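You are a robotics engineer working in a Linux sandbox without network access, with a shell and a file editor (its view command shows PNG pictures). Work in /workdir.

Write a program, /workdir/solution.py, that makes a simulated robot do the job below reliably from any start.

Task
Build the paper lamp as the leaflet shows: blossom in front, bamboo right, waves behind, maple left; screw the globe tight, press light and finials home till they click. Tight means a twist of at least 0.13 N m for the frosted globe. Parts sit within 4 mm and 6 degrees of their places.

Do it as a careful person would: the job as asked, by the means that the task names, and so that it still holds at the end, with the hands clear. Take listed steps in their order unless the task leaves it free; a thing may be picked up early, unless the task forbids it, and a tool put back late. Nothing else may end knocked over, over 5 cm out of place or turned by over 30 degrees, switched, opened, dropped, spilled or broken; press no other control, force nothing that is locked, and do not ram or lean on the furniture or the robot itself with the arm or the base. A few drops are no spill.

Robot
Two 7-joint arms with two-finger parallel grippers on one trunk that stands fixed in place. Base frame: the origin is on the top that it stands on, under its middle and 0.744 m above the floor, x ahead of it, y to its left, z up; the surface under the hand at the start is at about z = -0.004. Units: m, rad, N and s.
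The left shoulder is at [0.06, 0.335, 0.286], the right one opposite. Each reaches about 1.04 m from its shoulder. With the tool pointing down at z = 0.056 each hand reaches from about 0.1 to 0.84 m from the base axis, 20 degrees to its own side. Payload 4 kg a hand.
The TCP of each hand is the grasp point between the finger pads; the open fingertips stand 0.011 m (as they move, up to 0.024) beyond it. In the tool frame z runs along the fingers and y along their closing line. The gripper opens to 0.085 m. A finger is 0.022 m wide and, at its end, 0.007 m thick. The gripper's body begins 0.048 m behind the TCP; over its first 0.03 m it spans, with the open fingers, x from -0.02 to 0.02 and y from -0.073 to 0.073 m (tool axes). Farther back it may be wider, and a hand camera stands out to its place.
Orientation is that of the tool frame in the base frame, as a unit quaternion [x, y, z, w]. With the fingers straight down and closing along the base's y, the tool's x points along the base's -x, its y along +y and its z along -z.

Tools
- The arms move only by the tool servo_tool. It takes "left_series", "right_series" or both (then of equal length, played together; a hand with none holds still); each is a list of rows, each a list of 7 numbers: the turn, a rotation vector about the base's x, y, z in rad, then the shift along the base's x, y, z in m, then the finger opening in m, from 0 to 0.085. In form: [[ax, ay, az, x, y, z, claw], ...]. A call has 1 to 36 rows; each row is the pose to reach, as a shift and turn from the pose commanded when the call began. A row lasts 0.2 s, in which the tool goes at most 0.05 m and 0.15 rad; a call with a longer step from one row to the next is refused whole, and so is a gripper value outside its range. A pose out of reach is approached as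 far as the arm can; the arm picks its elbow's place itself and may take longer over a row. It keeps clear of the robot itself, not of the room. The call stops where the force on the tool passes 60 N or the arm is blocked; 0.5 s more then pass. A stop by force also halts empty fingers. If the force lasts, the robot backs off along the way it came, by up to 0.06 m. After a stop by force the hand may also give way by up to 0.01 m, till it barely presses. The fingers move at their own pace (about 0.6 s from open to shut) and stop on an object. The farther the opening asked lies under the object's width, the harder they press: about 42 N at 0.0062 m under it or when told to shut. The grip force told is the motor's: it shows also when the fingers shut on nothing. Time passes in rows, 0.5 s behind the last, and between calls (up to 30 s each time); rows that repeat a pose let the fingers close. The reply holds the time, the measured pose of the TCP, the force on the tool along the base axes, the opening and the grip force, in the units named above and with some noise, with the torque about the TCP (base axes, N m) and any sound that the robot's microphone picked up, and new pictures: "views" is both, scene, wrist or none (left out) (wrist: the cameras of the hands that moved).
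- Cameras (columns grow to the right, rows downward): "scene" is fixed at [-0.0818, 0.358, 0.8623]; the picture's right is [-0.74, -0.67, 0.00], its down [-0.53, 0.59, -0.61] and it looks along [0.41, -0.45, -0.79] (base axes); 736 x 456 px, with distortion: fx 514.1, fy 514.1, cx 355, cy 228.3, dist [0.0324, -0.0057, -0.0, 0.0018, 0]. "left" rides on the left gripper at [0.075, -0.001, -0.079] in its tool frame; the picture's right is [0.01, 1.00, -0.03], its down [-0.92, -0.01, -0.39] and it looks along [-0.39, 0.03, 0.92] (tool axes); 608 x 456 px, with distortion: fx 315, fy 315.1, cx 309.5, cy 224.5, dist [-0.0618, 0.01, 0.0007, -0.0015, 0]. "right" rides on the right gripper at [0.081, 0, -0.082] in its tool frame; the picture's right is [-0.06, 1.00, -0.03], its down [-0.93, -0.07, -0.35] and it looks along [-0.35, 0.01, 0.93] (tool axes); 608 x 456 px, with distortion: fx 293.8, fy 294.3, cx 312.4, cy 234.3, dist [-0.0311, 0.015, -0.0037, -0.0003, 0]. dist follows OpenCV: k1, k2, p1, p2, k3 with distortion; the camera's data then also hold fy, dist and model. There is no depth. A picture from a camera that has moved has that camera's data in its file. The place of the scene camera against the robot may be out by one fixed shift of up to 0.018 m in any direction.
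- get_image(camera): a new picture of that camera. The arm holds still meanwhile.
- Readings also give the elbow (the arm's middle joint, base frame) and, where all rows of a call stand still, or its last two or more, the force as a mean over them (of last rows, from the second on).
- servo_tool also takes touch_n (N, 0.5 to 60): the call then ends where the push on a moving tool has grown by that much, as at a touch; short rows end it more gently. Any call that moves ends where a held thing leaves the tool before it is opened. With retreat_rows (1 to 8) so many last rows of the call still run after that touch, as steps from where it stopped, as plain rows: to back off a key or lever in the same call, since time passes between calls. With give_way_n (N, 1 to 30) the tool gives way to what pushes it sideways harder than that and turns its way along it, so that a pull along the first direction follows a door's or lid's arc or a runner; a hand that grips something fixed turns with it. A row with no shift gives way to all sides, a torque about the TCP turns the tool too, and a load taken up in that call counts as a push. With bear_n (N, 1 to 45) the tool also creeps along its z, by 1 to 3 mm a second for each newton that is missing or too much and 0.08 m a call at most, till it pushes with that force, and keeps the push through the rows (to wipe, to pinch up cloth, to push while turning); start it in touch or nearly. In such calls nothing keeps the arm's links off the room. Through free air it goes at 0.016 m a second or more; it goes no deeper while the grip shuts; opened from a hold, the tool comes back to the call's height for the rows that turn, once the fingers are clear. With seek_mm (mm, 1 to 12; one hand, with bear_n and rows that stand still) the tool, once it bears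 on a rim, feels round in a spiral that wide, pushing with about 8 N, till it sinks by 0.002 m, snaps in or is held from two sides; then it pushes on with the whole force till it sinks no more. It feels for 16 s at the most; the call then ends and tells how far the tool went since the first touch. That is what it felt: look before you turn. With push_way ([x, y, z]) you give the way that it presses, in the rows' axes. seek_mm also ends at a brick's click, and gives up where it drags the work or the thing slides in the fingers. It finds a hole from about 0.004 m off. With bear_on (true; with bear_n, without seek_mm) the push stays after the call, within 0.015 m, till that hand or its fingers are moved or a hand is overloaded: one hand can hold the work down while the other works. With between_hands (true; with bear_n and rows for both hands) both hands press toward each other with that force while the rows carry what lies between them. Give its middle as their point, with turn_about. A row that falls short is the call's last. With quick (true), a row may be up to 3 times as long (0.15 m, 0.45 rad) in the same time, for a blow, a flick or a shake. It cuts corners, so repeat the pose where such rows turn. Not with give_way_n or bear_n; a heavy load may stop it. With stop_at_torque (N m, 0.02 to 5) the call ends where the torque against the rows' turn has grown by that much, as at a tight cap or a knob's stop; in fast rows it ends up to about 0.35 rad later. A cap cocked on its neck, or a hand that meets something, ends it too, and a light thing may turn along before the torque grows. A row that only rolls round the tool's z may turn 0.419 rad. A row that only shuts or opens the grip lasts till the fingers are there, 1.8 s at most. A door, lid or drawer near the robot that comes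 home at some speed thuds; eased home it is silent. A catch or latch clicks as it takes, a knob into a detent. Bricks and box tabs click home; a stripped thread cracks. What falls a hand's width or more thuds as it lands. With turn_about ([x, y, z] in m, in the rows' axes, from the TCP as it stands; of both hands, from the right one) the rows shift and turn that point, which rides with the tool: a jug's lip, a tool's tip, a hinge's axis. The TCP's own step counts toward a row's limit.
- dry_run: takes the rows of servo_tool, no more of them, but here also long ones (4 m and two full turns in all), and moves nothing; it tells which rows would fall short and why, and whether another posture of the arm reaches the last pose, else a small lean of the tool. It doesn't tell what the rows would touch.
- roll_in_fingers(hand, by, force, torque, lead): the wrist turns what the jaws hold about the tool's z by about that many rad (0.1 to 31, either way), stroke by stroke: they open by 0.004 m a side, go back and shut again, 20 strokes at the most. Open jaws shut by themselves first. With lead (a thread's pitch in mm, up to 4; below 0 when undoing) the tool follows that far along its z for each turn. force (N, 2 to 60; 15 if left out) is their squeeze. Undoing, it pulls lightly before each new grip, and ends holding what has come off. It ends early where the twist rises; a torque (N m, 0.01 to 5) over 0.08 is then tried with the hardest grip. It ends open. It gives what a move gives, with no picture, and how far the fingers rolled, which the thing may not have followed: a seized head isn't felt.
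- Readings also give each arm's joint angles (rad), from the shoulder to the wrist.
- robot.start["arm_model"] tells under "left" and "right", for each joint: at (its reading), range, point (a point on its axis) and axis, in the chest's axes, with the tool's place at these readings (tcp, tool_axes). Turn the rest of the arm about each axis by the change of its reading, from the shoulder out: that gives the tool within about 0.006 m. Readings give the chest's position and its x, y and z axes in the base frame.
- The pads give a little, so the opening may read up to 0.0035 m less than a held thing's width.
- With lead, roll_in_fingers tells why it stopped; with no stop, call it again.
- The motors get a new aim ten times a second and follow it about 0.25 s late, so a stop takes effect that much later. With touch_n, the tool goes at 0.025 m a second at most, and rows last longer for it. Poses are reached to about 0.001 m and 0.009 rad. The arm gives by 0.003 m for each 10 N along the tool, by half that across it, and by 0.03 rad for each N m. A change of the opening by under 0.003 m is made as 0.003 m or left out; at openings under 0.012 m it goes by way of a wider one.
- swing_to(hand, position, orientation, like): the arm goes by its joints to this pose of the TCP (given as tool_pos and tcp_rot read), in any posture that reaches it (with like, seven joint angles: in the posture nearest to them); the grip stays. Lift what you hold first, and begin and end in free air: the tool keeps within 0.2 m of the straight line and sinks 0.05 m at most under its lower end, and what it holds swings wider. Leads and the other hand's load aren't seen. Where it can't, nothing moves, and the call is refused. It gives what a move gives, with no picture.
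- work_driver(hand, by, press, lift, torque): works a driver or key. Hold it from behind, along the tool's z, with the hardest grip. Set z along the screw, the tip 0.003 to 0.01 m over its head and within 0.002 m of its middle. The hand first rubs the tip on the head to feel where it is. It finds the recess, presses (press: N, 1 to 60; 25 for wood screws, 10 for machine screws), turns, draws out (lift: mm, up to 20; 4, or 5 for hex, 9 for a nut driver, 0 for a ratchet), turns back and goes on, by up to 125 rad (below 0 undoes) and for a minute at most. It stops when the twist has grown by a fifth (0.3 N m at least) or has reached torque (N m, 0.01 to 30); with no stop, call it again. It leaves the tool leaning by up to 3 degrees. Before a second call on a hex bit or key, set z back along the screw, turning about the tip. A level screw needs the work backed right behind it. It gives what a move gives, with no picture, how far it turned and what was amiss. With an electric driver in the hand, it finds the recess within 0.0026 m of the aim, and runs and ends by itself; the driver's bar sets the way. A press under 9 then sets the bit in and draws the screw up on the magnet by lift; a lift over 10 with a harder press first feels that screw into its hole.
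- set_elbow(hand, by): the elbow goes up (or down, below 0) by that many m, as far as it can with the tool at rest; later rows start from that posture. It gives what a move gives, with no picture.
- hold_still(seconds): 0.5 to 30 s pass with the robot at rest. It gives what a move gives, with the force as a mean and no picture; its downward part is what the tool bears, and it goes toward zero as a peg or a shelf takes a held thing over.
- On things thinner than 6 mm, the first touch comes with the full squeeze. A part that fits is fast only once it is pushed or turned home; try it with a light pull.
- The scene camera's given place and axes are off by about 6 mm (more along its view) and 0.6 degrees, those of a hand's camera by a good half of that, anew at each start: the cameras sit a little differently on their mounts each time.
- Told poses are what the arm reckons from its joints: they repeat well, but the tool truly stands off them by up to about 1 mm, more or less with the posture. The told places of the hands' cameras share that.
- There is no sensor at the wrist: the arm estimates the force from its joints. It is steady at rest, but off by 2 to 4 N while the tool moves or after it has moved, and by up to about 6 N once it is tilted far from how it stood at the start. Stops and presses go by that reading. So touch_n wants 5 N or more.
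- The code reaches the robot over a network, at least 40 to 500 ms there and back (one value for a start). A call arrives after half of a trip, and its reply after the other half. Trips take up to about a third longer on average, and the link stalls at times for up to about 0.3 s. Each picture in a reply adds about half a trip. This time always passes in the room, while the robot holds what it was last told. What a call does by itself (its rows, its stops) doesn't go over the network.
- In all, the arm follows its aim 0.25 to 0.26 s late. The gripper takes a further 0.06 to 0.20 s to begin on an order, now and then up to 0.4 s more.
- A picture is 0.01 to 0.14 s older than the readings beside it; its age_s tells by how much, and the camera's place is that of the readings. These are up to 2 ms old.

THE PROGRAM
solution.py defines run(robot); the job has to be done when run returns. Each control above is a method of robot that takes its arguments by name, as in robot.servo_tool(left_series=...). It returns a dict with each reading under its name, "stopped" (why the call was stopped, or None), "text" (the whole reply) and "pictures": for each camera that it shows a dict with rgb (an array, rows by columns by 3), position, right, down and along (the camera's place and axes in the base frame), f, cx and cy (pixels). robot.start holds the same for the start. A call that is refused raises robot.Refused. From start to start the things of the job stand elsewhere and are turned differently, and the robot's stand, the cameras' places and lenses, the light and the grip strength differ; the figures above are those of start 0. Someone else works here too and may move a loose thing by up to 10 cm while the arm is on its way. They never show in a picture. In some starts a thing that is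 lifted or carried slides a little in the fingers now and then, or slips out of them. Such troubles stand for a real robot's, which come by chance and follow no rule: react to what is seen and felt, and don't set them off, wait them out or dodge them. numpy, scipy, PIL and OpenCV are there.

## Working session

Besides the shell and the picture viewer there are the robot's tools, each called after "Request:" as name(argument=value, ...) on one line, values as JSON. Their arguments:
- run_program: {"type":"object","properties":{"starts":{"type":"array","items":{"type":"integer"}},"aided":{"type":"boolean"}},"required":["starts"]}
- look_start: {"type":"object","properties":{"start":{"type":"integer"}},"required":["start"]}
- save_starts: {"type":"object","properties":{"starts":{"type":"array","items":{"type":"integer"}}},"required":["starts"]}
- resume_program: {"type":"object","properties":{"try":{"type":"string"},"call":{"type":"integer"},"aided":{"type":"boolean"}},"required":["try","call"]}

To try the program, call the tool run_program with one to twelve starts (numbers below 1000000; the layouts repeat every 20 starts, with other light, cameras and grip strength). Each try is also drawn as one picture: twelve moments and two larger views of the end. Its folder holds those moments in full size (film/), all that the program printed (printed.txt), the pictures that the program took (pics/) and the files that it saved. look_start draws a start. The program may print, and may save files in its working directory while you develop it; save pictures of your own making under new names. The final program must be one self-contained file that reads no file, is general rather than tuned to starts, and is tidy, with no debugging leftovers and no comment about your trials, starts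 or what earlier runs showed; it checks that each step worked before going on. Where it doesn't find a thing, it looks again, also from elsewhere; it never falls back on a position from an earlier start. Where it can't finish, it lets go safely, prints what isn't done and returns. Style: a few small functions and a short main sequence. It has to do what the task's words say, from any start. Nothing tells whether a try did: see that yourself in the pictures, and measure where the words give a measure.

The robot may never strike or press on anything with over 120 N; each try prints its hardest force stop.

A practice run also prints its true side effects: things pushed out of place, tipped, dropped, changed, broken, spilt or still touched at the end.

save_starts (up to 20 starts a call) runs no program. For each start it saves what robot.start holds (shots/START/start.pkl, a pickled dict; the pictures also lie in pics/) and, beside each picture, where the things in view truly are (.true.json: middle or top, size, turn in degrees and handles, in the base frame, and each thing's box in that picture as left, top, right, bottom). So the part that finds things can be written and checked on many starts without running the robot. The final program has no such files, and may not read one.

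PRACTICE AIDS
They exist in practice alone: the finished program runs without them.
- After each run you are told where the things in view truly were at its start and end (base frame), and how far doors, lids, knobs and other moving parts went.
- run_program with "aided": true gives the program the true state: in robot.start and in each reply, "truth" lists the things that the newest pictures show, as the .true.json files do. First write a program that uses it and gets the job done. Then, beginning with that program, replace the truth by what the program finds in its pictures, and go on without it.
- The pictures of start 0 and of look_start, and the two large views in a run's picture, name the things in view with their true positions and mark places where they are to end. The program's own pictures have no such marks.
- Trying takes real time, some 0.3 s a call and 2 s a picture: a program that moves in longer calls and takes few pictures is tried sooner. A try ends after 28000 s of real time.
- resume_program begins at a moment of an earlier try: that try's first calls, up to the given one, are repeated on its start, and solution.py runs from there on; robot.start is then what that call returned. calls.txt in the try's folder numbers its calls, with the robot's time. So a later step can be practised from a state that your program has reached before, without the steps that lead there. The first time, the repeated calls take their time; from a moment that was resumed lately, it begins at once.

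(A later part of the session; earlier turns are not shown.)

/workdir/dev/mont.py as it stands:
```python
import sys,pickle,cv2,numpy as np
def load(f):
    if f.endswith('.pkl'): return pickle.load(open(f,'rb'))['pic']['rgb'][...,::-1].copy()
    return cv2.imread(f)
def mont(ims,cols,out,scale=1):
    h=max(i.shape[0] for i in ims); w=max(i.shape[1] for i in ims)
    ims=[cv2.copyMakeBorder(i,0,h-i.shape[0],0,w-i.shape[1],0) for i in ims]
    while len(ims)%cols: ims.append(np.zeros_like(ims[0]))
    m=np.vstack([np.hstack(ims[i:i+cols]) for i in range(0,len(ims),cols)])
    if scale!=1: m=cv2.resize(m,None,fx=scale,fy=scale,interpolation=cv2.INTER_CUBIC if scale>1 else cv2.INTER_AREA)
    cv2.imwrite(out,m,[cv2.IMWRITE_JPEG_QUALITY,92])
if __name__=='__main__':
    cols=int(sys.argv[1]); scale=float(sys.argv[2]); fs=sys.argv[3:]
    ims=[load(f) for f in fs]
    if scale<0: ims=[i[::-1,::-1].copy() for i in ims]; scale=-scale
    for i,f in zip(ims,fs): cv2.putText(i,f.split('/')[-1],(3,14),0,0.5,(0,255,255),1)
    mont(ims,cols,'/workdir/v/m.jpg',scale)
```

View /workdir/v/m.jpg

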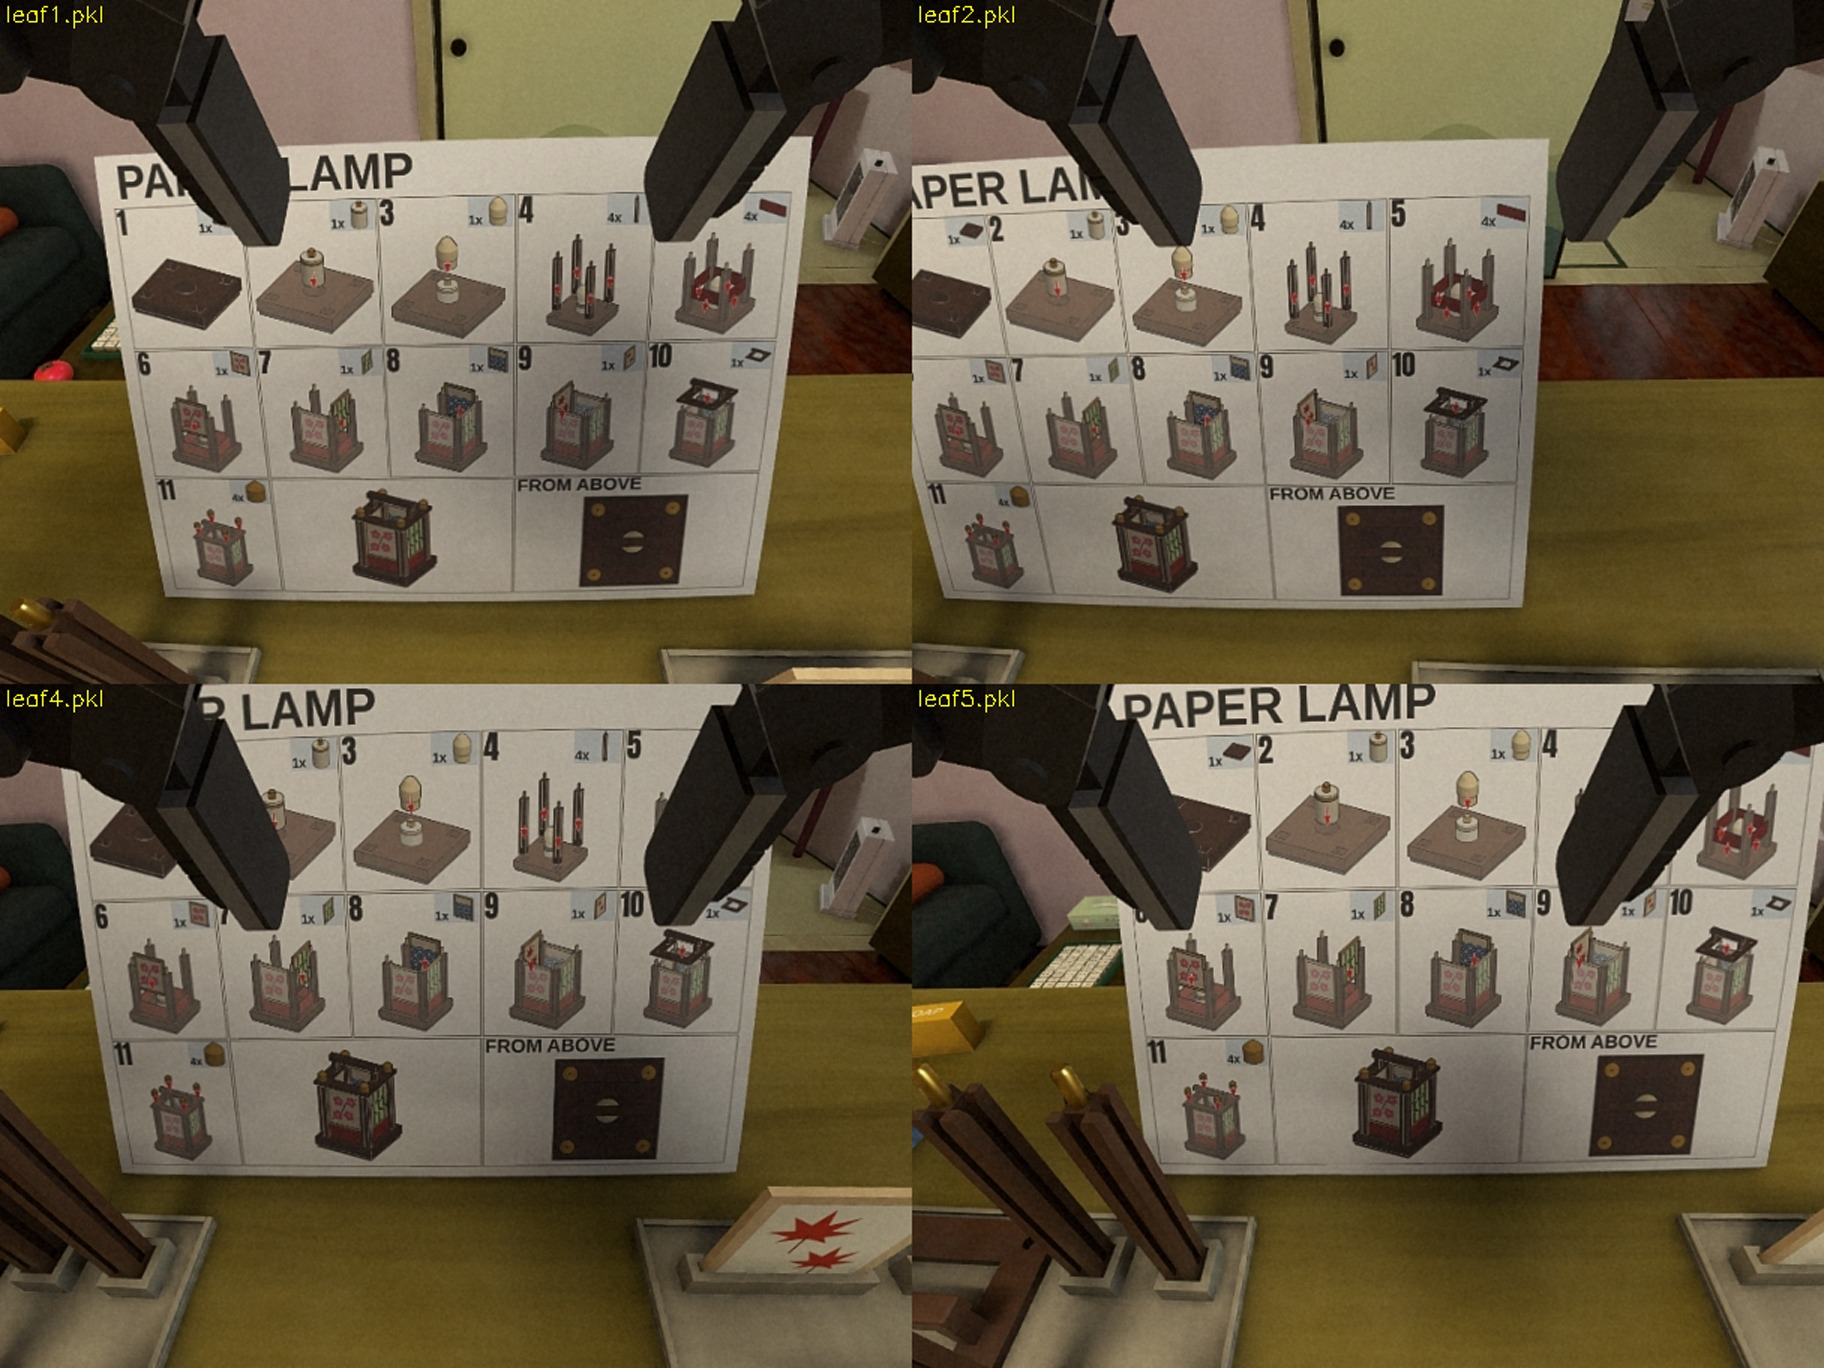

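```bash
cd /workdir && cd runs/002_start0 && python3 ../../dev/mont.py 3 -1 base.pkl base2.pkl post.pkl post2.pkl frame.pkl light.pkl light2.pkl slats2.pkl pan.pkl; python3 -c "
import pickle
for t in pickle.load(open('light2.pkl','rb'))['truth']: print(t)"
```

```text
{'name': 'lamp base', 'centre': [0.282, -0.053, 0.011], 'size': [0.137, 0.137, 0.03], 'yaw': -92.0, 'tilt': 0, 'foot_top_z': [-0.004, 0.026]}
{'name': 'grooved post', 'centre': [0.406, 0.183, 0.087], 'size': [0.018, 0.018, 0.17], 'yaw': 103.0, 'tilt': 0, 'foot_top_z': [0.002, 0.172]}
{'name': 'grooved post', 'centre': [0.418, 0.131, 0.087], 'size': [0.018, 0.018, 0.17], 'yaw': 103.0, 'tilt': 0, 'foot_top_z': [0.002, 0.172]}
{'name': 'grooved post', 'centre': [0.334, 0.167, 0.087], 'size': [0.018, 0.018, 0.17], 'yaw': 103.0, 'tilt': 0, 'foot_top_z': [0.002, 0.172]}
{'name': 'grooved post', 'centre': [0.322, 0.102, 0.087], 'size': [0.018, 0.018, 0.17], 'yaw': 121.0, 'tilt': 0, 'foot_top_z': [0.002, 0.172]}
{'name': 'lacquered slat', 'centre': [0.317, -0.378, 0.018], 'size': [0.088, 0.004, 0.032], 'yaw': 101.0, 'tilt': 0, 'foot_top_z': [0.002, 0.034]}
{'name': 'blossom panel', 'centre': [0.438, -0.355, 0.052], 'size': [0.088, 0.004, 0.1], 'yaw': -79.0, 'tilt': 0, 'foot_top_z': [0.002, 0.102]}
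{'name': 'lacquered slat', 'centre': [0.294, -0.257, 0.018], 'size': [0.088, 0.004, 0.032], 'yaw': 101.0, 'tilt': 0, 'foot_top_z': [0.002, 0.034]}
{'name': 'bamboo panel', 'centre': [0.414, -0.234, 0.052], 'size': [0.088, 0.004, 0.1], 'yaw': 101.0, 'tilt': 2, 'foot_top_z': [0.002, 0.102]}
{'name': 'lacquered slat', 'centre': [0.358, -0.386, 0.018], 'size': [0.088, 0.004, 0.032], 'yaw': 97.0, 'tilt': 0, 'foot_top_z': [0.002, 0.034]}
{'name': 'wave panel', 'centre': [0.521, -0.339, 0.052], 'size': [0.088, 0.004, 0.1], 'yaw': -79.0, 'tilt': 0, 'foot_top_z': [0.002, 0.102]}
{'name': 'lacquered slat', 'centre': [0.347, -0.247, 0.018], 'size': [0.088, 0.004, 0.032], 'yaw': -79.0, 'tilt': 0, 'foot_top_z': [0.002, 0.034]}
{'name': 'maple panel', 'centre': [0.497, -0.218, 0.052], 'size': [0.088, 0.004, 0.1], 'yaw': 101.0, 'tilt': 2, 'foot_top_z': [0.002, 0.102]}
{'name': 'top frame', 'centre': [0.347, 0.271, 0.025], 'size': [0.127, 0.127, 0.046], 'yaw': 103.0, 'tilt': 0, 'foot_top_z': [0.002, 0.048]}
{'name': 'battery light', 'centre': [0.265, 0.221, 0.03], 'size': [0.036, 0.036, 0.056], 'yaw': 90.0, 'tilt': 0, 'foot_top_z': [0.002, 0.059]}
{'name': 'frosted globe', 'centre': [0.254, 0.272, 0.028], 'size': [0.034, 0.034, 0.052], 'yaw': 166.0, 'tilt': 0, 'foot_top_z': [0.002, 0.054]}
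```

View /workdir/v/m.jpg

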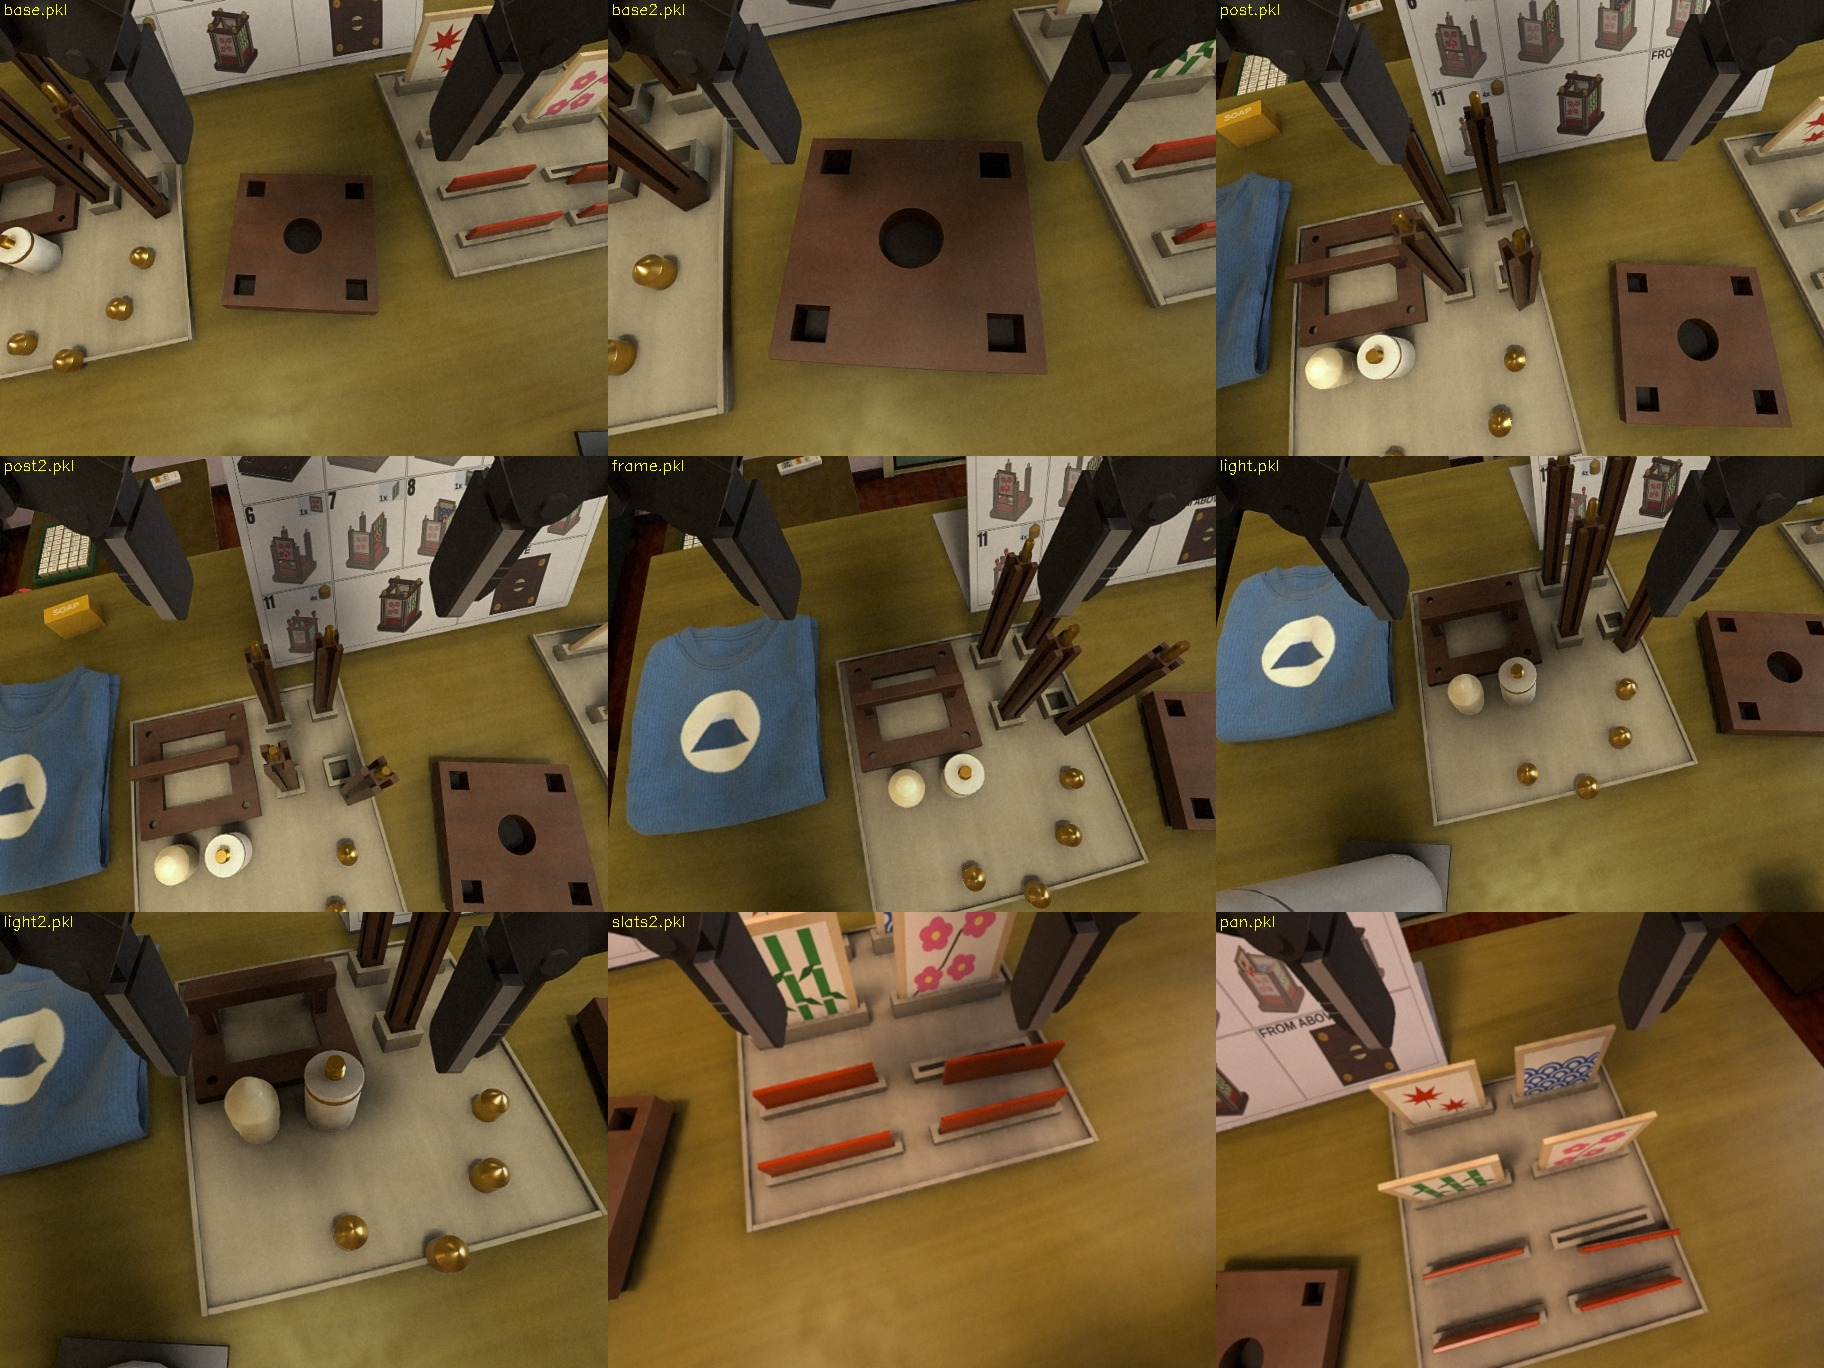

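```bash
cd /workdir && cat > dev/crop.py <<'E'
import sys; sys.path.insert(0,'/workdir/dev')
from mont import *
# usage: crop.py cols size outsize file:x:y[:r] ...   (r = coordinates in the 180-degree turned picture)
cols,size,out=map(int,sys.argv[1:4]); ims=[]
for a in sys.argv[4:]:
    p=a.split(':'); im=load(p[0])
    if len(p)>3: im=im[::-1,::-1]
    x,y=int(p[1]),int(p[2]); im=cv2.copyMakeBorder(im,size,size,size,size,0)
    c=im[y+size//2:y+size//2+size,x+size//2:x+size//2+size]
    c=(255*(c/255.)**0.65).astype(np.uint8)
    ims.append(cv2.resize(c,(out,out),interpolation=cv2.INTER_CUBIC))
mont(ims,cols,'/workdir/v/m.jpg')
E
cd runs/002_start0; python3 ../../dev/crop.py 3 100 450 post2.pkl:370:320:r post.pkl:303:255:r leaf5.pkl:120:280:r light2.pkl:334:175:r light2.pkl:252:195:r light2.pkl:490:230:r
```

```text
(no output)
```

View /workdir/v/m.jpg

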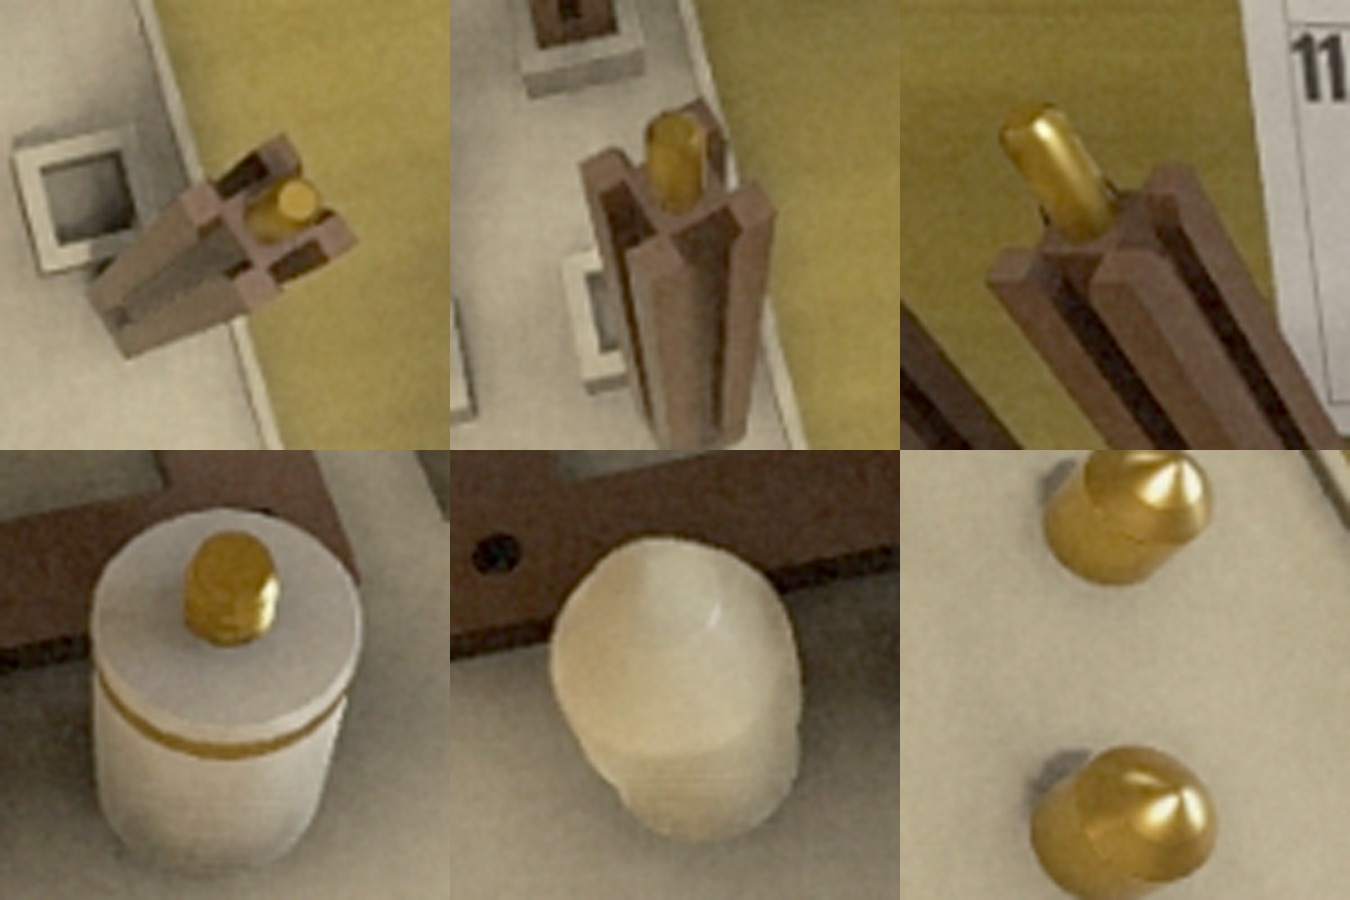

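View /workdir/runs/002_start0/film.png

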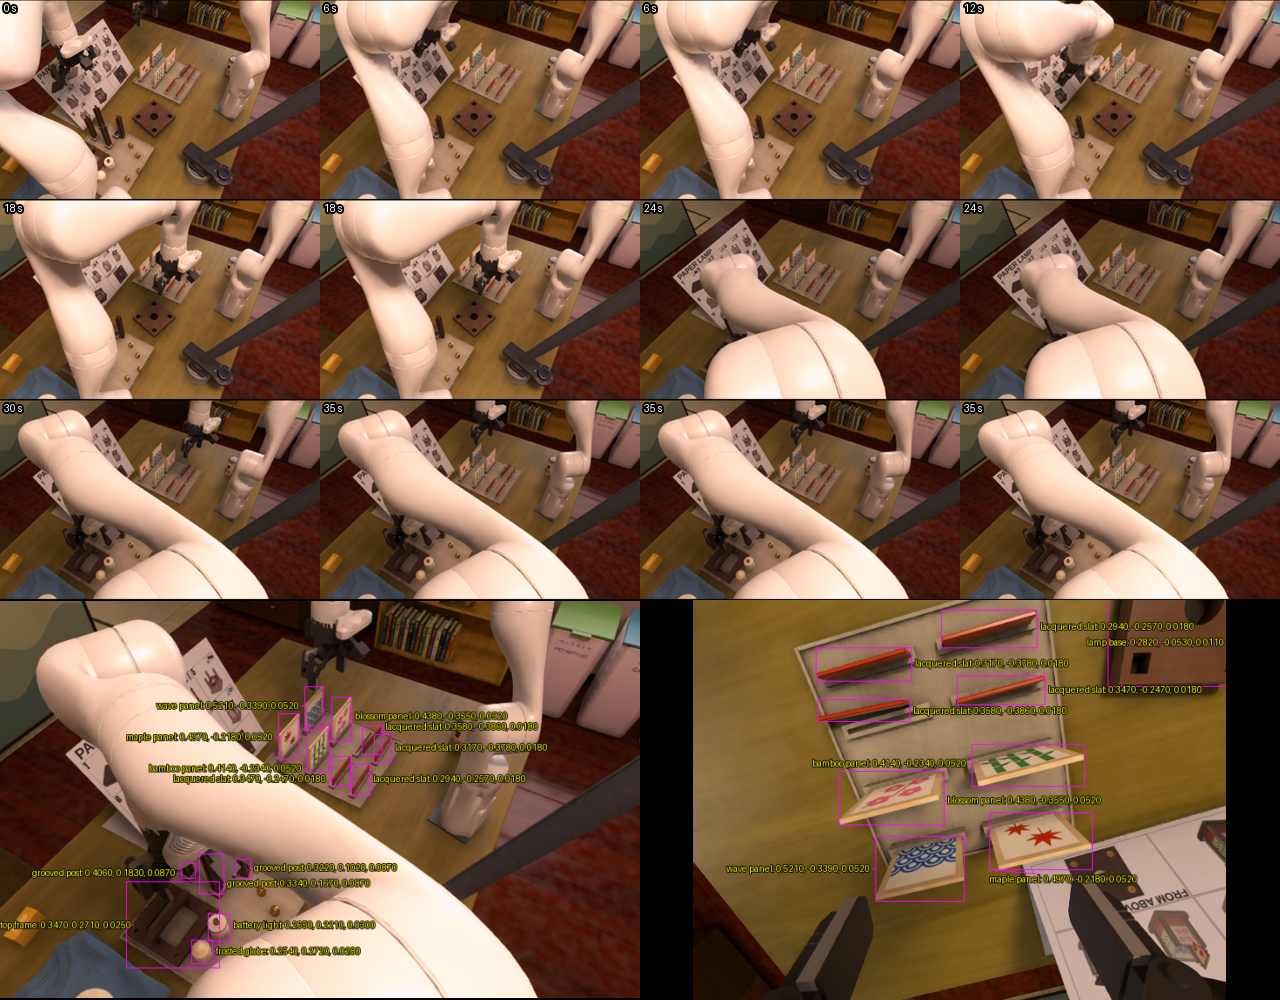

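```bash
cd /workdir
cat > dev/a_arm.py <<'E'
import cv2
import numpy as np
from scipy import ndimage
from scipy.optimize import least_squares
from scipy.spatial.transform import Rotation

UP = np.array([0.0, 0.0, 1.0])
OPEN = 0.085


def vec(*v):
    return np.array(v, float)


def unit(v):
    return v / (np.linalg.norm(v, axis=-1, keepdims=True) + 1e-12)


def turn(v):
    return Rotation.from_rotvec(v).as_matrix()


def rotvec(R):
    return Rotation.from_matrix(R).as_rotvec()


def wrap(a, period=2 * np.pi):
    return (a + period / 2) % period - period / 2


def arc(a, b):
    """Rotation vector of the shortest turn from direction a to direction b."""
    c = np.cross(a, b)
    return unit(c) * np.arctan2(np.linalg.norm(c), a @ b)


def down(yaw=0.0, lean=(0, 0, 0)):
    """Tool axes with the fingers down, turned by yaw and then leant."""
    return turn(lean) @ turn(UP * yaw) @ np.diag([-1.0, 1.0, -1.0])


def yaw_and_lean(R):
    lean = arc(-UP, R[:, 2])
    y = turn(-lean) @ R[:, 1]
    return np.arctan2(-y[0], y[1]), lean


class Arm:
    def __init__(self, robot, side):
        self.robot, self.side = robot, side
        self.model = {k: np.array(v) for k, v in robot.start["arm_model"][side].items()}
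        self.read(robot.start)
        self.opening = min(OPEN, self.width)

    def read(self, reply):
        get = lambda key: np.array(reply[f"{self.side}_{key}"])
        self.p, self.q = get("tool_pos"), get("joint angles")
        self.R = Rotation.from_quat(get("tcp_rot")).as_matrix()
        self.force, self.moment, self.width = get("ft_force"), get("moment"), float(get("grip_width"))
        self.chest = np.array(reply["chest position"])
        self.reply = reply
        return reply

    def links(self, q):
        """Joint points, joint axes and tool pose for joint angles q."""
        m, R, t, points, axes = self.model, np.eye(3), self.chest, [], []
        for step, point, axis in zip(turn(m["axis"] * (q - m["at"])[:, None]), m["point"], m["axis"]):
            points.append(R @ point + t)
            axes.append(R @ axis)
            R = R @ step
            t = points[-1] - R @ point
        return np.array(points), np.array(axes), R @ m["tcp"] + t, R @ m["tool_axes"].T

    def follow(self, q, poses):
        """The joint angles that the arm would take along these poses, limits aside."""
        track = []
        for p, R in poses:
            for _ in range(2):
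                points, axes, tcp, tool = self.links(q)
                J = np.hstack([np.cross(axes, tcp - points), axes]).T
                q = q + J.T @ np.linalg.solve(J @ J.T + 1e-4 * np.eye(6), np.r_[p - tcp, rotvec(R @ tool.T)])
            track.append(q)
        return np.array(track)

    def path(self, p, R, step=0.04):
        (yaw0, lean0), (yaw1, lean1) = yaw_and_lean(self.R), yaw_and_lean(R)
        ways = []
        short = wrap(yaw1 - yaw0)
        for spin in (short, short - np.copysign(2 * np.pi, short)):
            n = int(max(np.linalg.norm(p - self.p) / step, (abs(spin) + np.linalg.norm(lean1 - lean0)) / 0.145)) + 1
            poses = [(self.p + (p - self.p) * f, down(yaw0 + spin * f, lean0 + (lean1 - lean0) * f))
                     for f in np.arange(1, n + 1) / n]
            self.pred = self.follow(self.q, poses)[-1]
            ways.append((abs(self.pred[6]), poses))
            if ways[-1][0] < 3.2:
                break
        return min(ways, key=lambda w: w[0])[1]

    def move(self, p=None, R=None, opening=None, step=0.04, hold=0, **options):
        self.opening = self.opening if opening is None else float(opening)
        poses = self.path(self.p if p is None else np.array(p, float), self.R if R is None else R, step)
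        poses += poses[-1:] * hold
        for i in range(0, len(poses), 36):
            rows = [np.r_[rotvec(R @ self.R.T), p - self.p, self.opening].tolist() for p, R in poses[i:i + 36]]
            if self.read(self.robot.servo_tool(**{self.side + "_series": rows}, **options))["stopped"]:
                break
        return self.reply["stopped"]

    def still(self, rows=1, opening=None, **options):
        self.opening = self.opening if opening is None else float(opening)
        return self.read(self.robot.servo_tool(**{self.side + "_series": [[0] * 6 + [self.opening]] * rows}, **options))
E
cat > dev/x_dbg.py <<'E'
import pickle
np.set_printoptions(precision=4, suppress=True, linewidth=200)
def snap(arm,name):
    r=arm.robot.get_image(camera=arm.side); pic=r['pictures'][arm.side]
    pickle.dump(dict(pic=pic,p=arm.p,R=arm.R,w=arm.width,q=arm.q,truth=r.get('truth')),open(name+'.pkl','wb'))
    return r
def things(r,name): return [t for t in r['truth'] if name in t['name']]
def mount(arm):
    pic=arm.robot.start['pictures'][arm.side]
    return arm.R.T@np.array([pic['right'],pic['down'],pic['along']]).T, arm.R.T@(pic['position']-arm.p)
def aim(m,target,z,R):
    ax=R@m[0][:,2]; off=R@m[1]; d=(z+off[2]-target[2])/-ax[2]
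    return np.array(target)-d*ax-off
def say(arm,tag):
    extra=[l for l in arm.reply['text'].split('\n') if not l.startswith(('left_','right_','chest','time','left joints','right joints'))]
    print(f"{arm.reply['time']:.0f} {tag}: p{arm.p} w{arm.width:.4f} F{arm.force} M{arm.moment} {extra}")
E
cat > dev/e2.py <<'E'
def run(robot):
    L,R=Arm(robot,'left'),Arm(robot,'right')
    M={a:mount(a) for a in (L,R)}
    for a,sg in((L,1),(R,-1)):
        a.move([a.p[0],a.p[1],0.40])
    R.move([0.33,-0.42,0.42],down())
    b=None
    for a,sg in((L,1),(R,-1)):
        def go(p,Rt,name):
            st=a.move(p,Rt,hold=1); print(name,st,a.p-p,a.q,a.pred-a.q); return snap(a,a.side[0]+name)
        r=go(vec(0.28,0.05*sg,0.42),down(),'over')
        b=np.array(things(r,'lamp base')[0]['centre']); b[2]=0.025
        for i,(yaw,z,t) in enumerate(((0,0.25,0.0),(1.57,0.25,0.3),(3.14,0.33,0.0),(4.2,0.25,0))):
            Rt=down(sg*yaw)@turn([0,t,0]); go(aim(M[a],b,z,Rt),Rt,f'cal{i}')
        for i,(dx,dy,z,yaw,t) in enumerate(((0.16,0.24,0.33,1.57,0.2),(-0.02,0.36,0.33,0.4,0.15),(-0.02,0.12,0.33,0,0.15))):
            Rt=down(sg*yaw)@turn([0,t,0]); go(vec(b[0]+dx,b[1]+sg*dy,z),Rt,f'tray{i}')
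        a.move([0.33,0.42*sg,0.42],down(0.5*sg))
E
cat dev/a_arm.py dev/x_dbg.py dev/e2.py > solution.py
```

```text
(no output)
```

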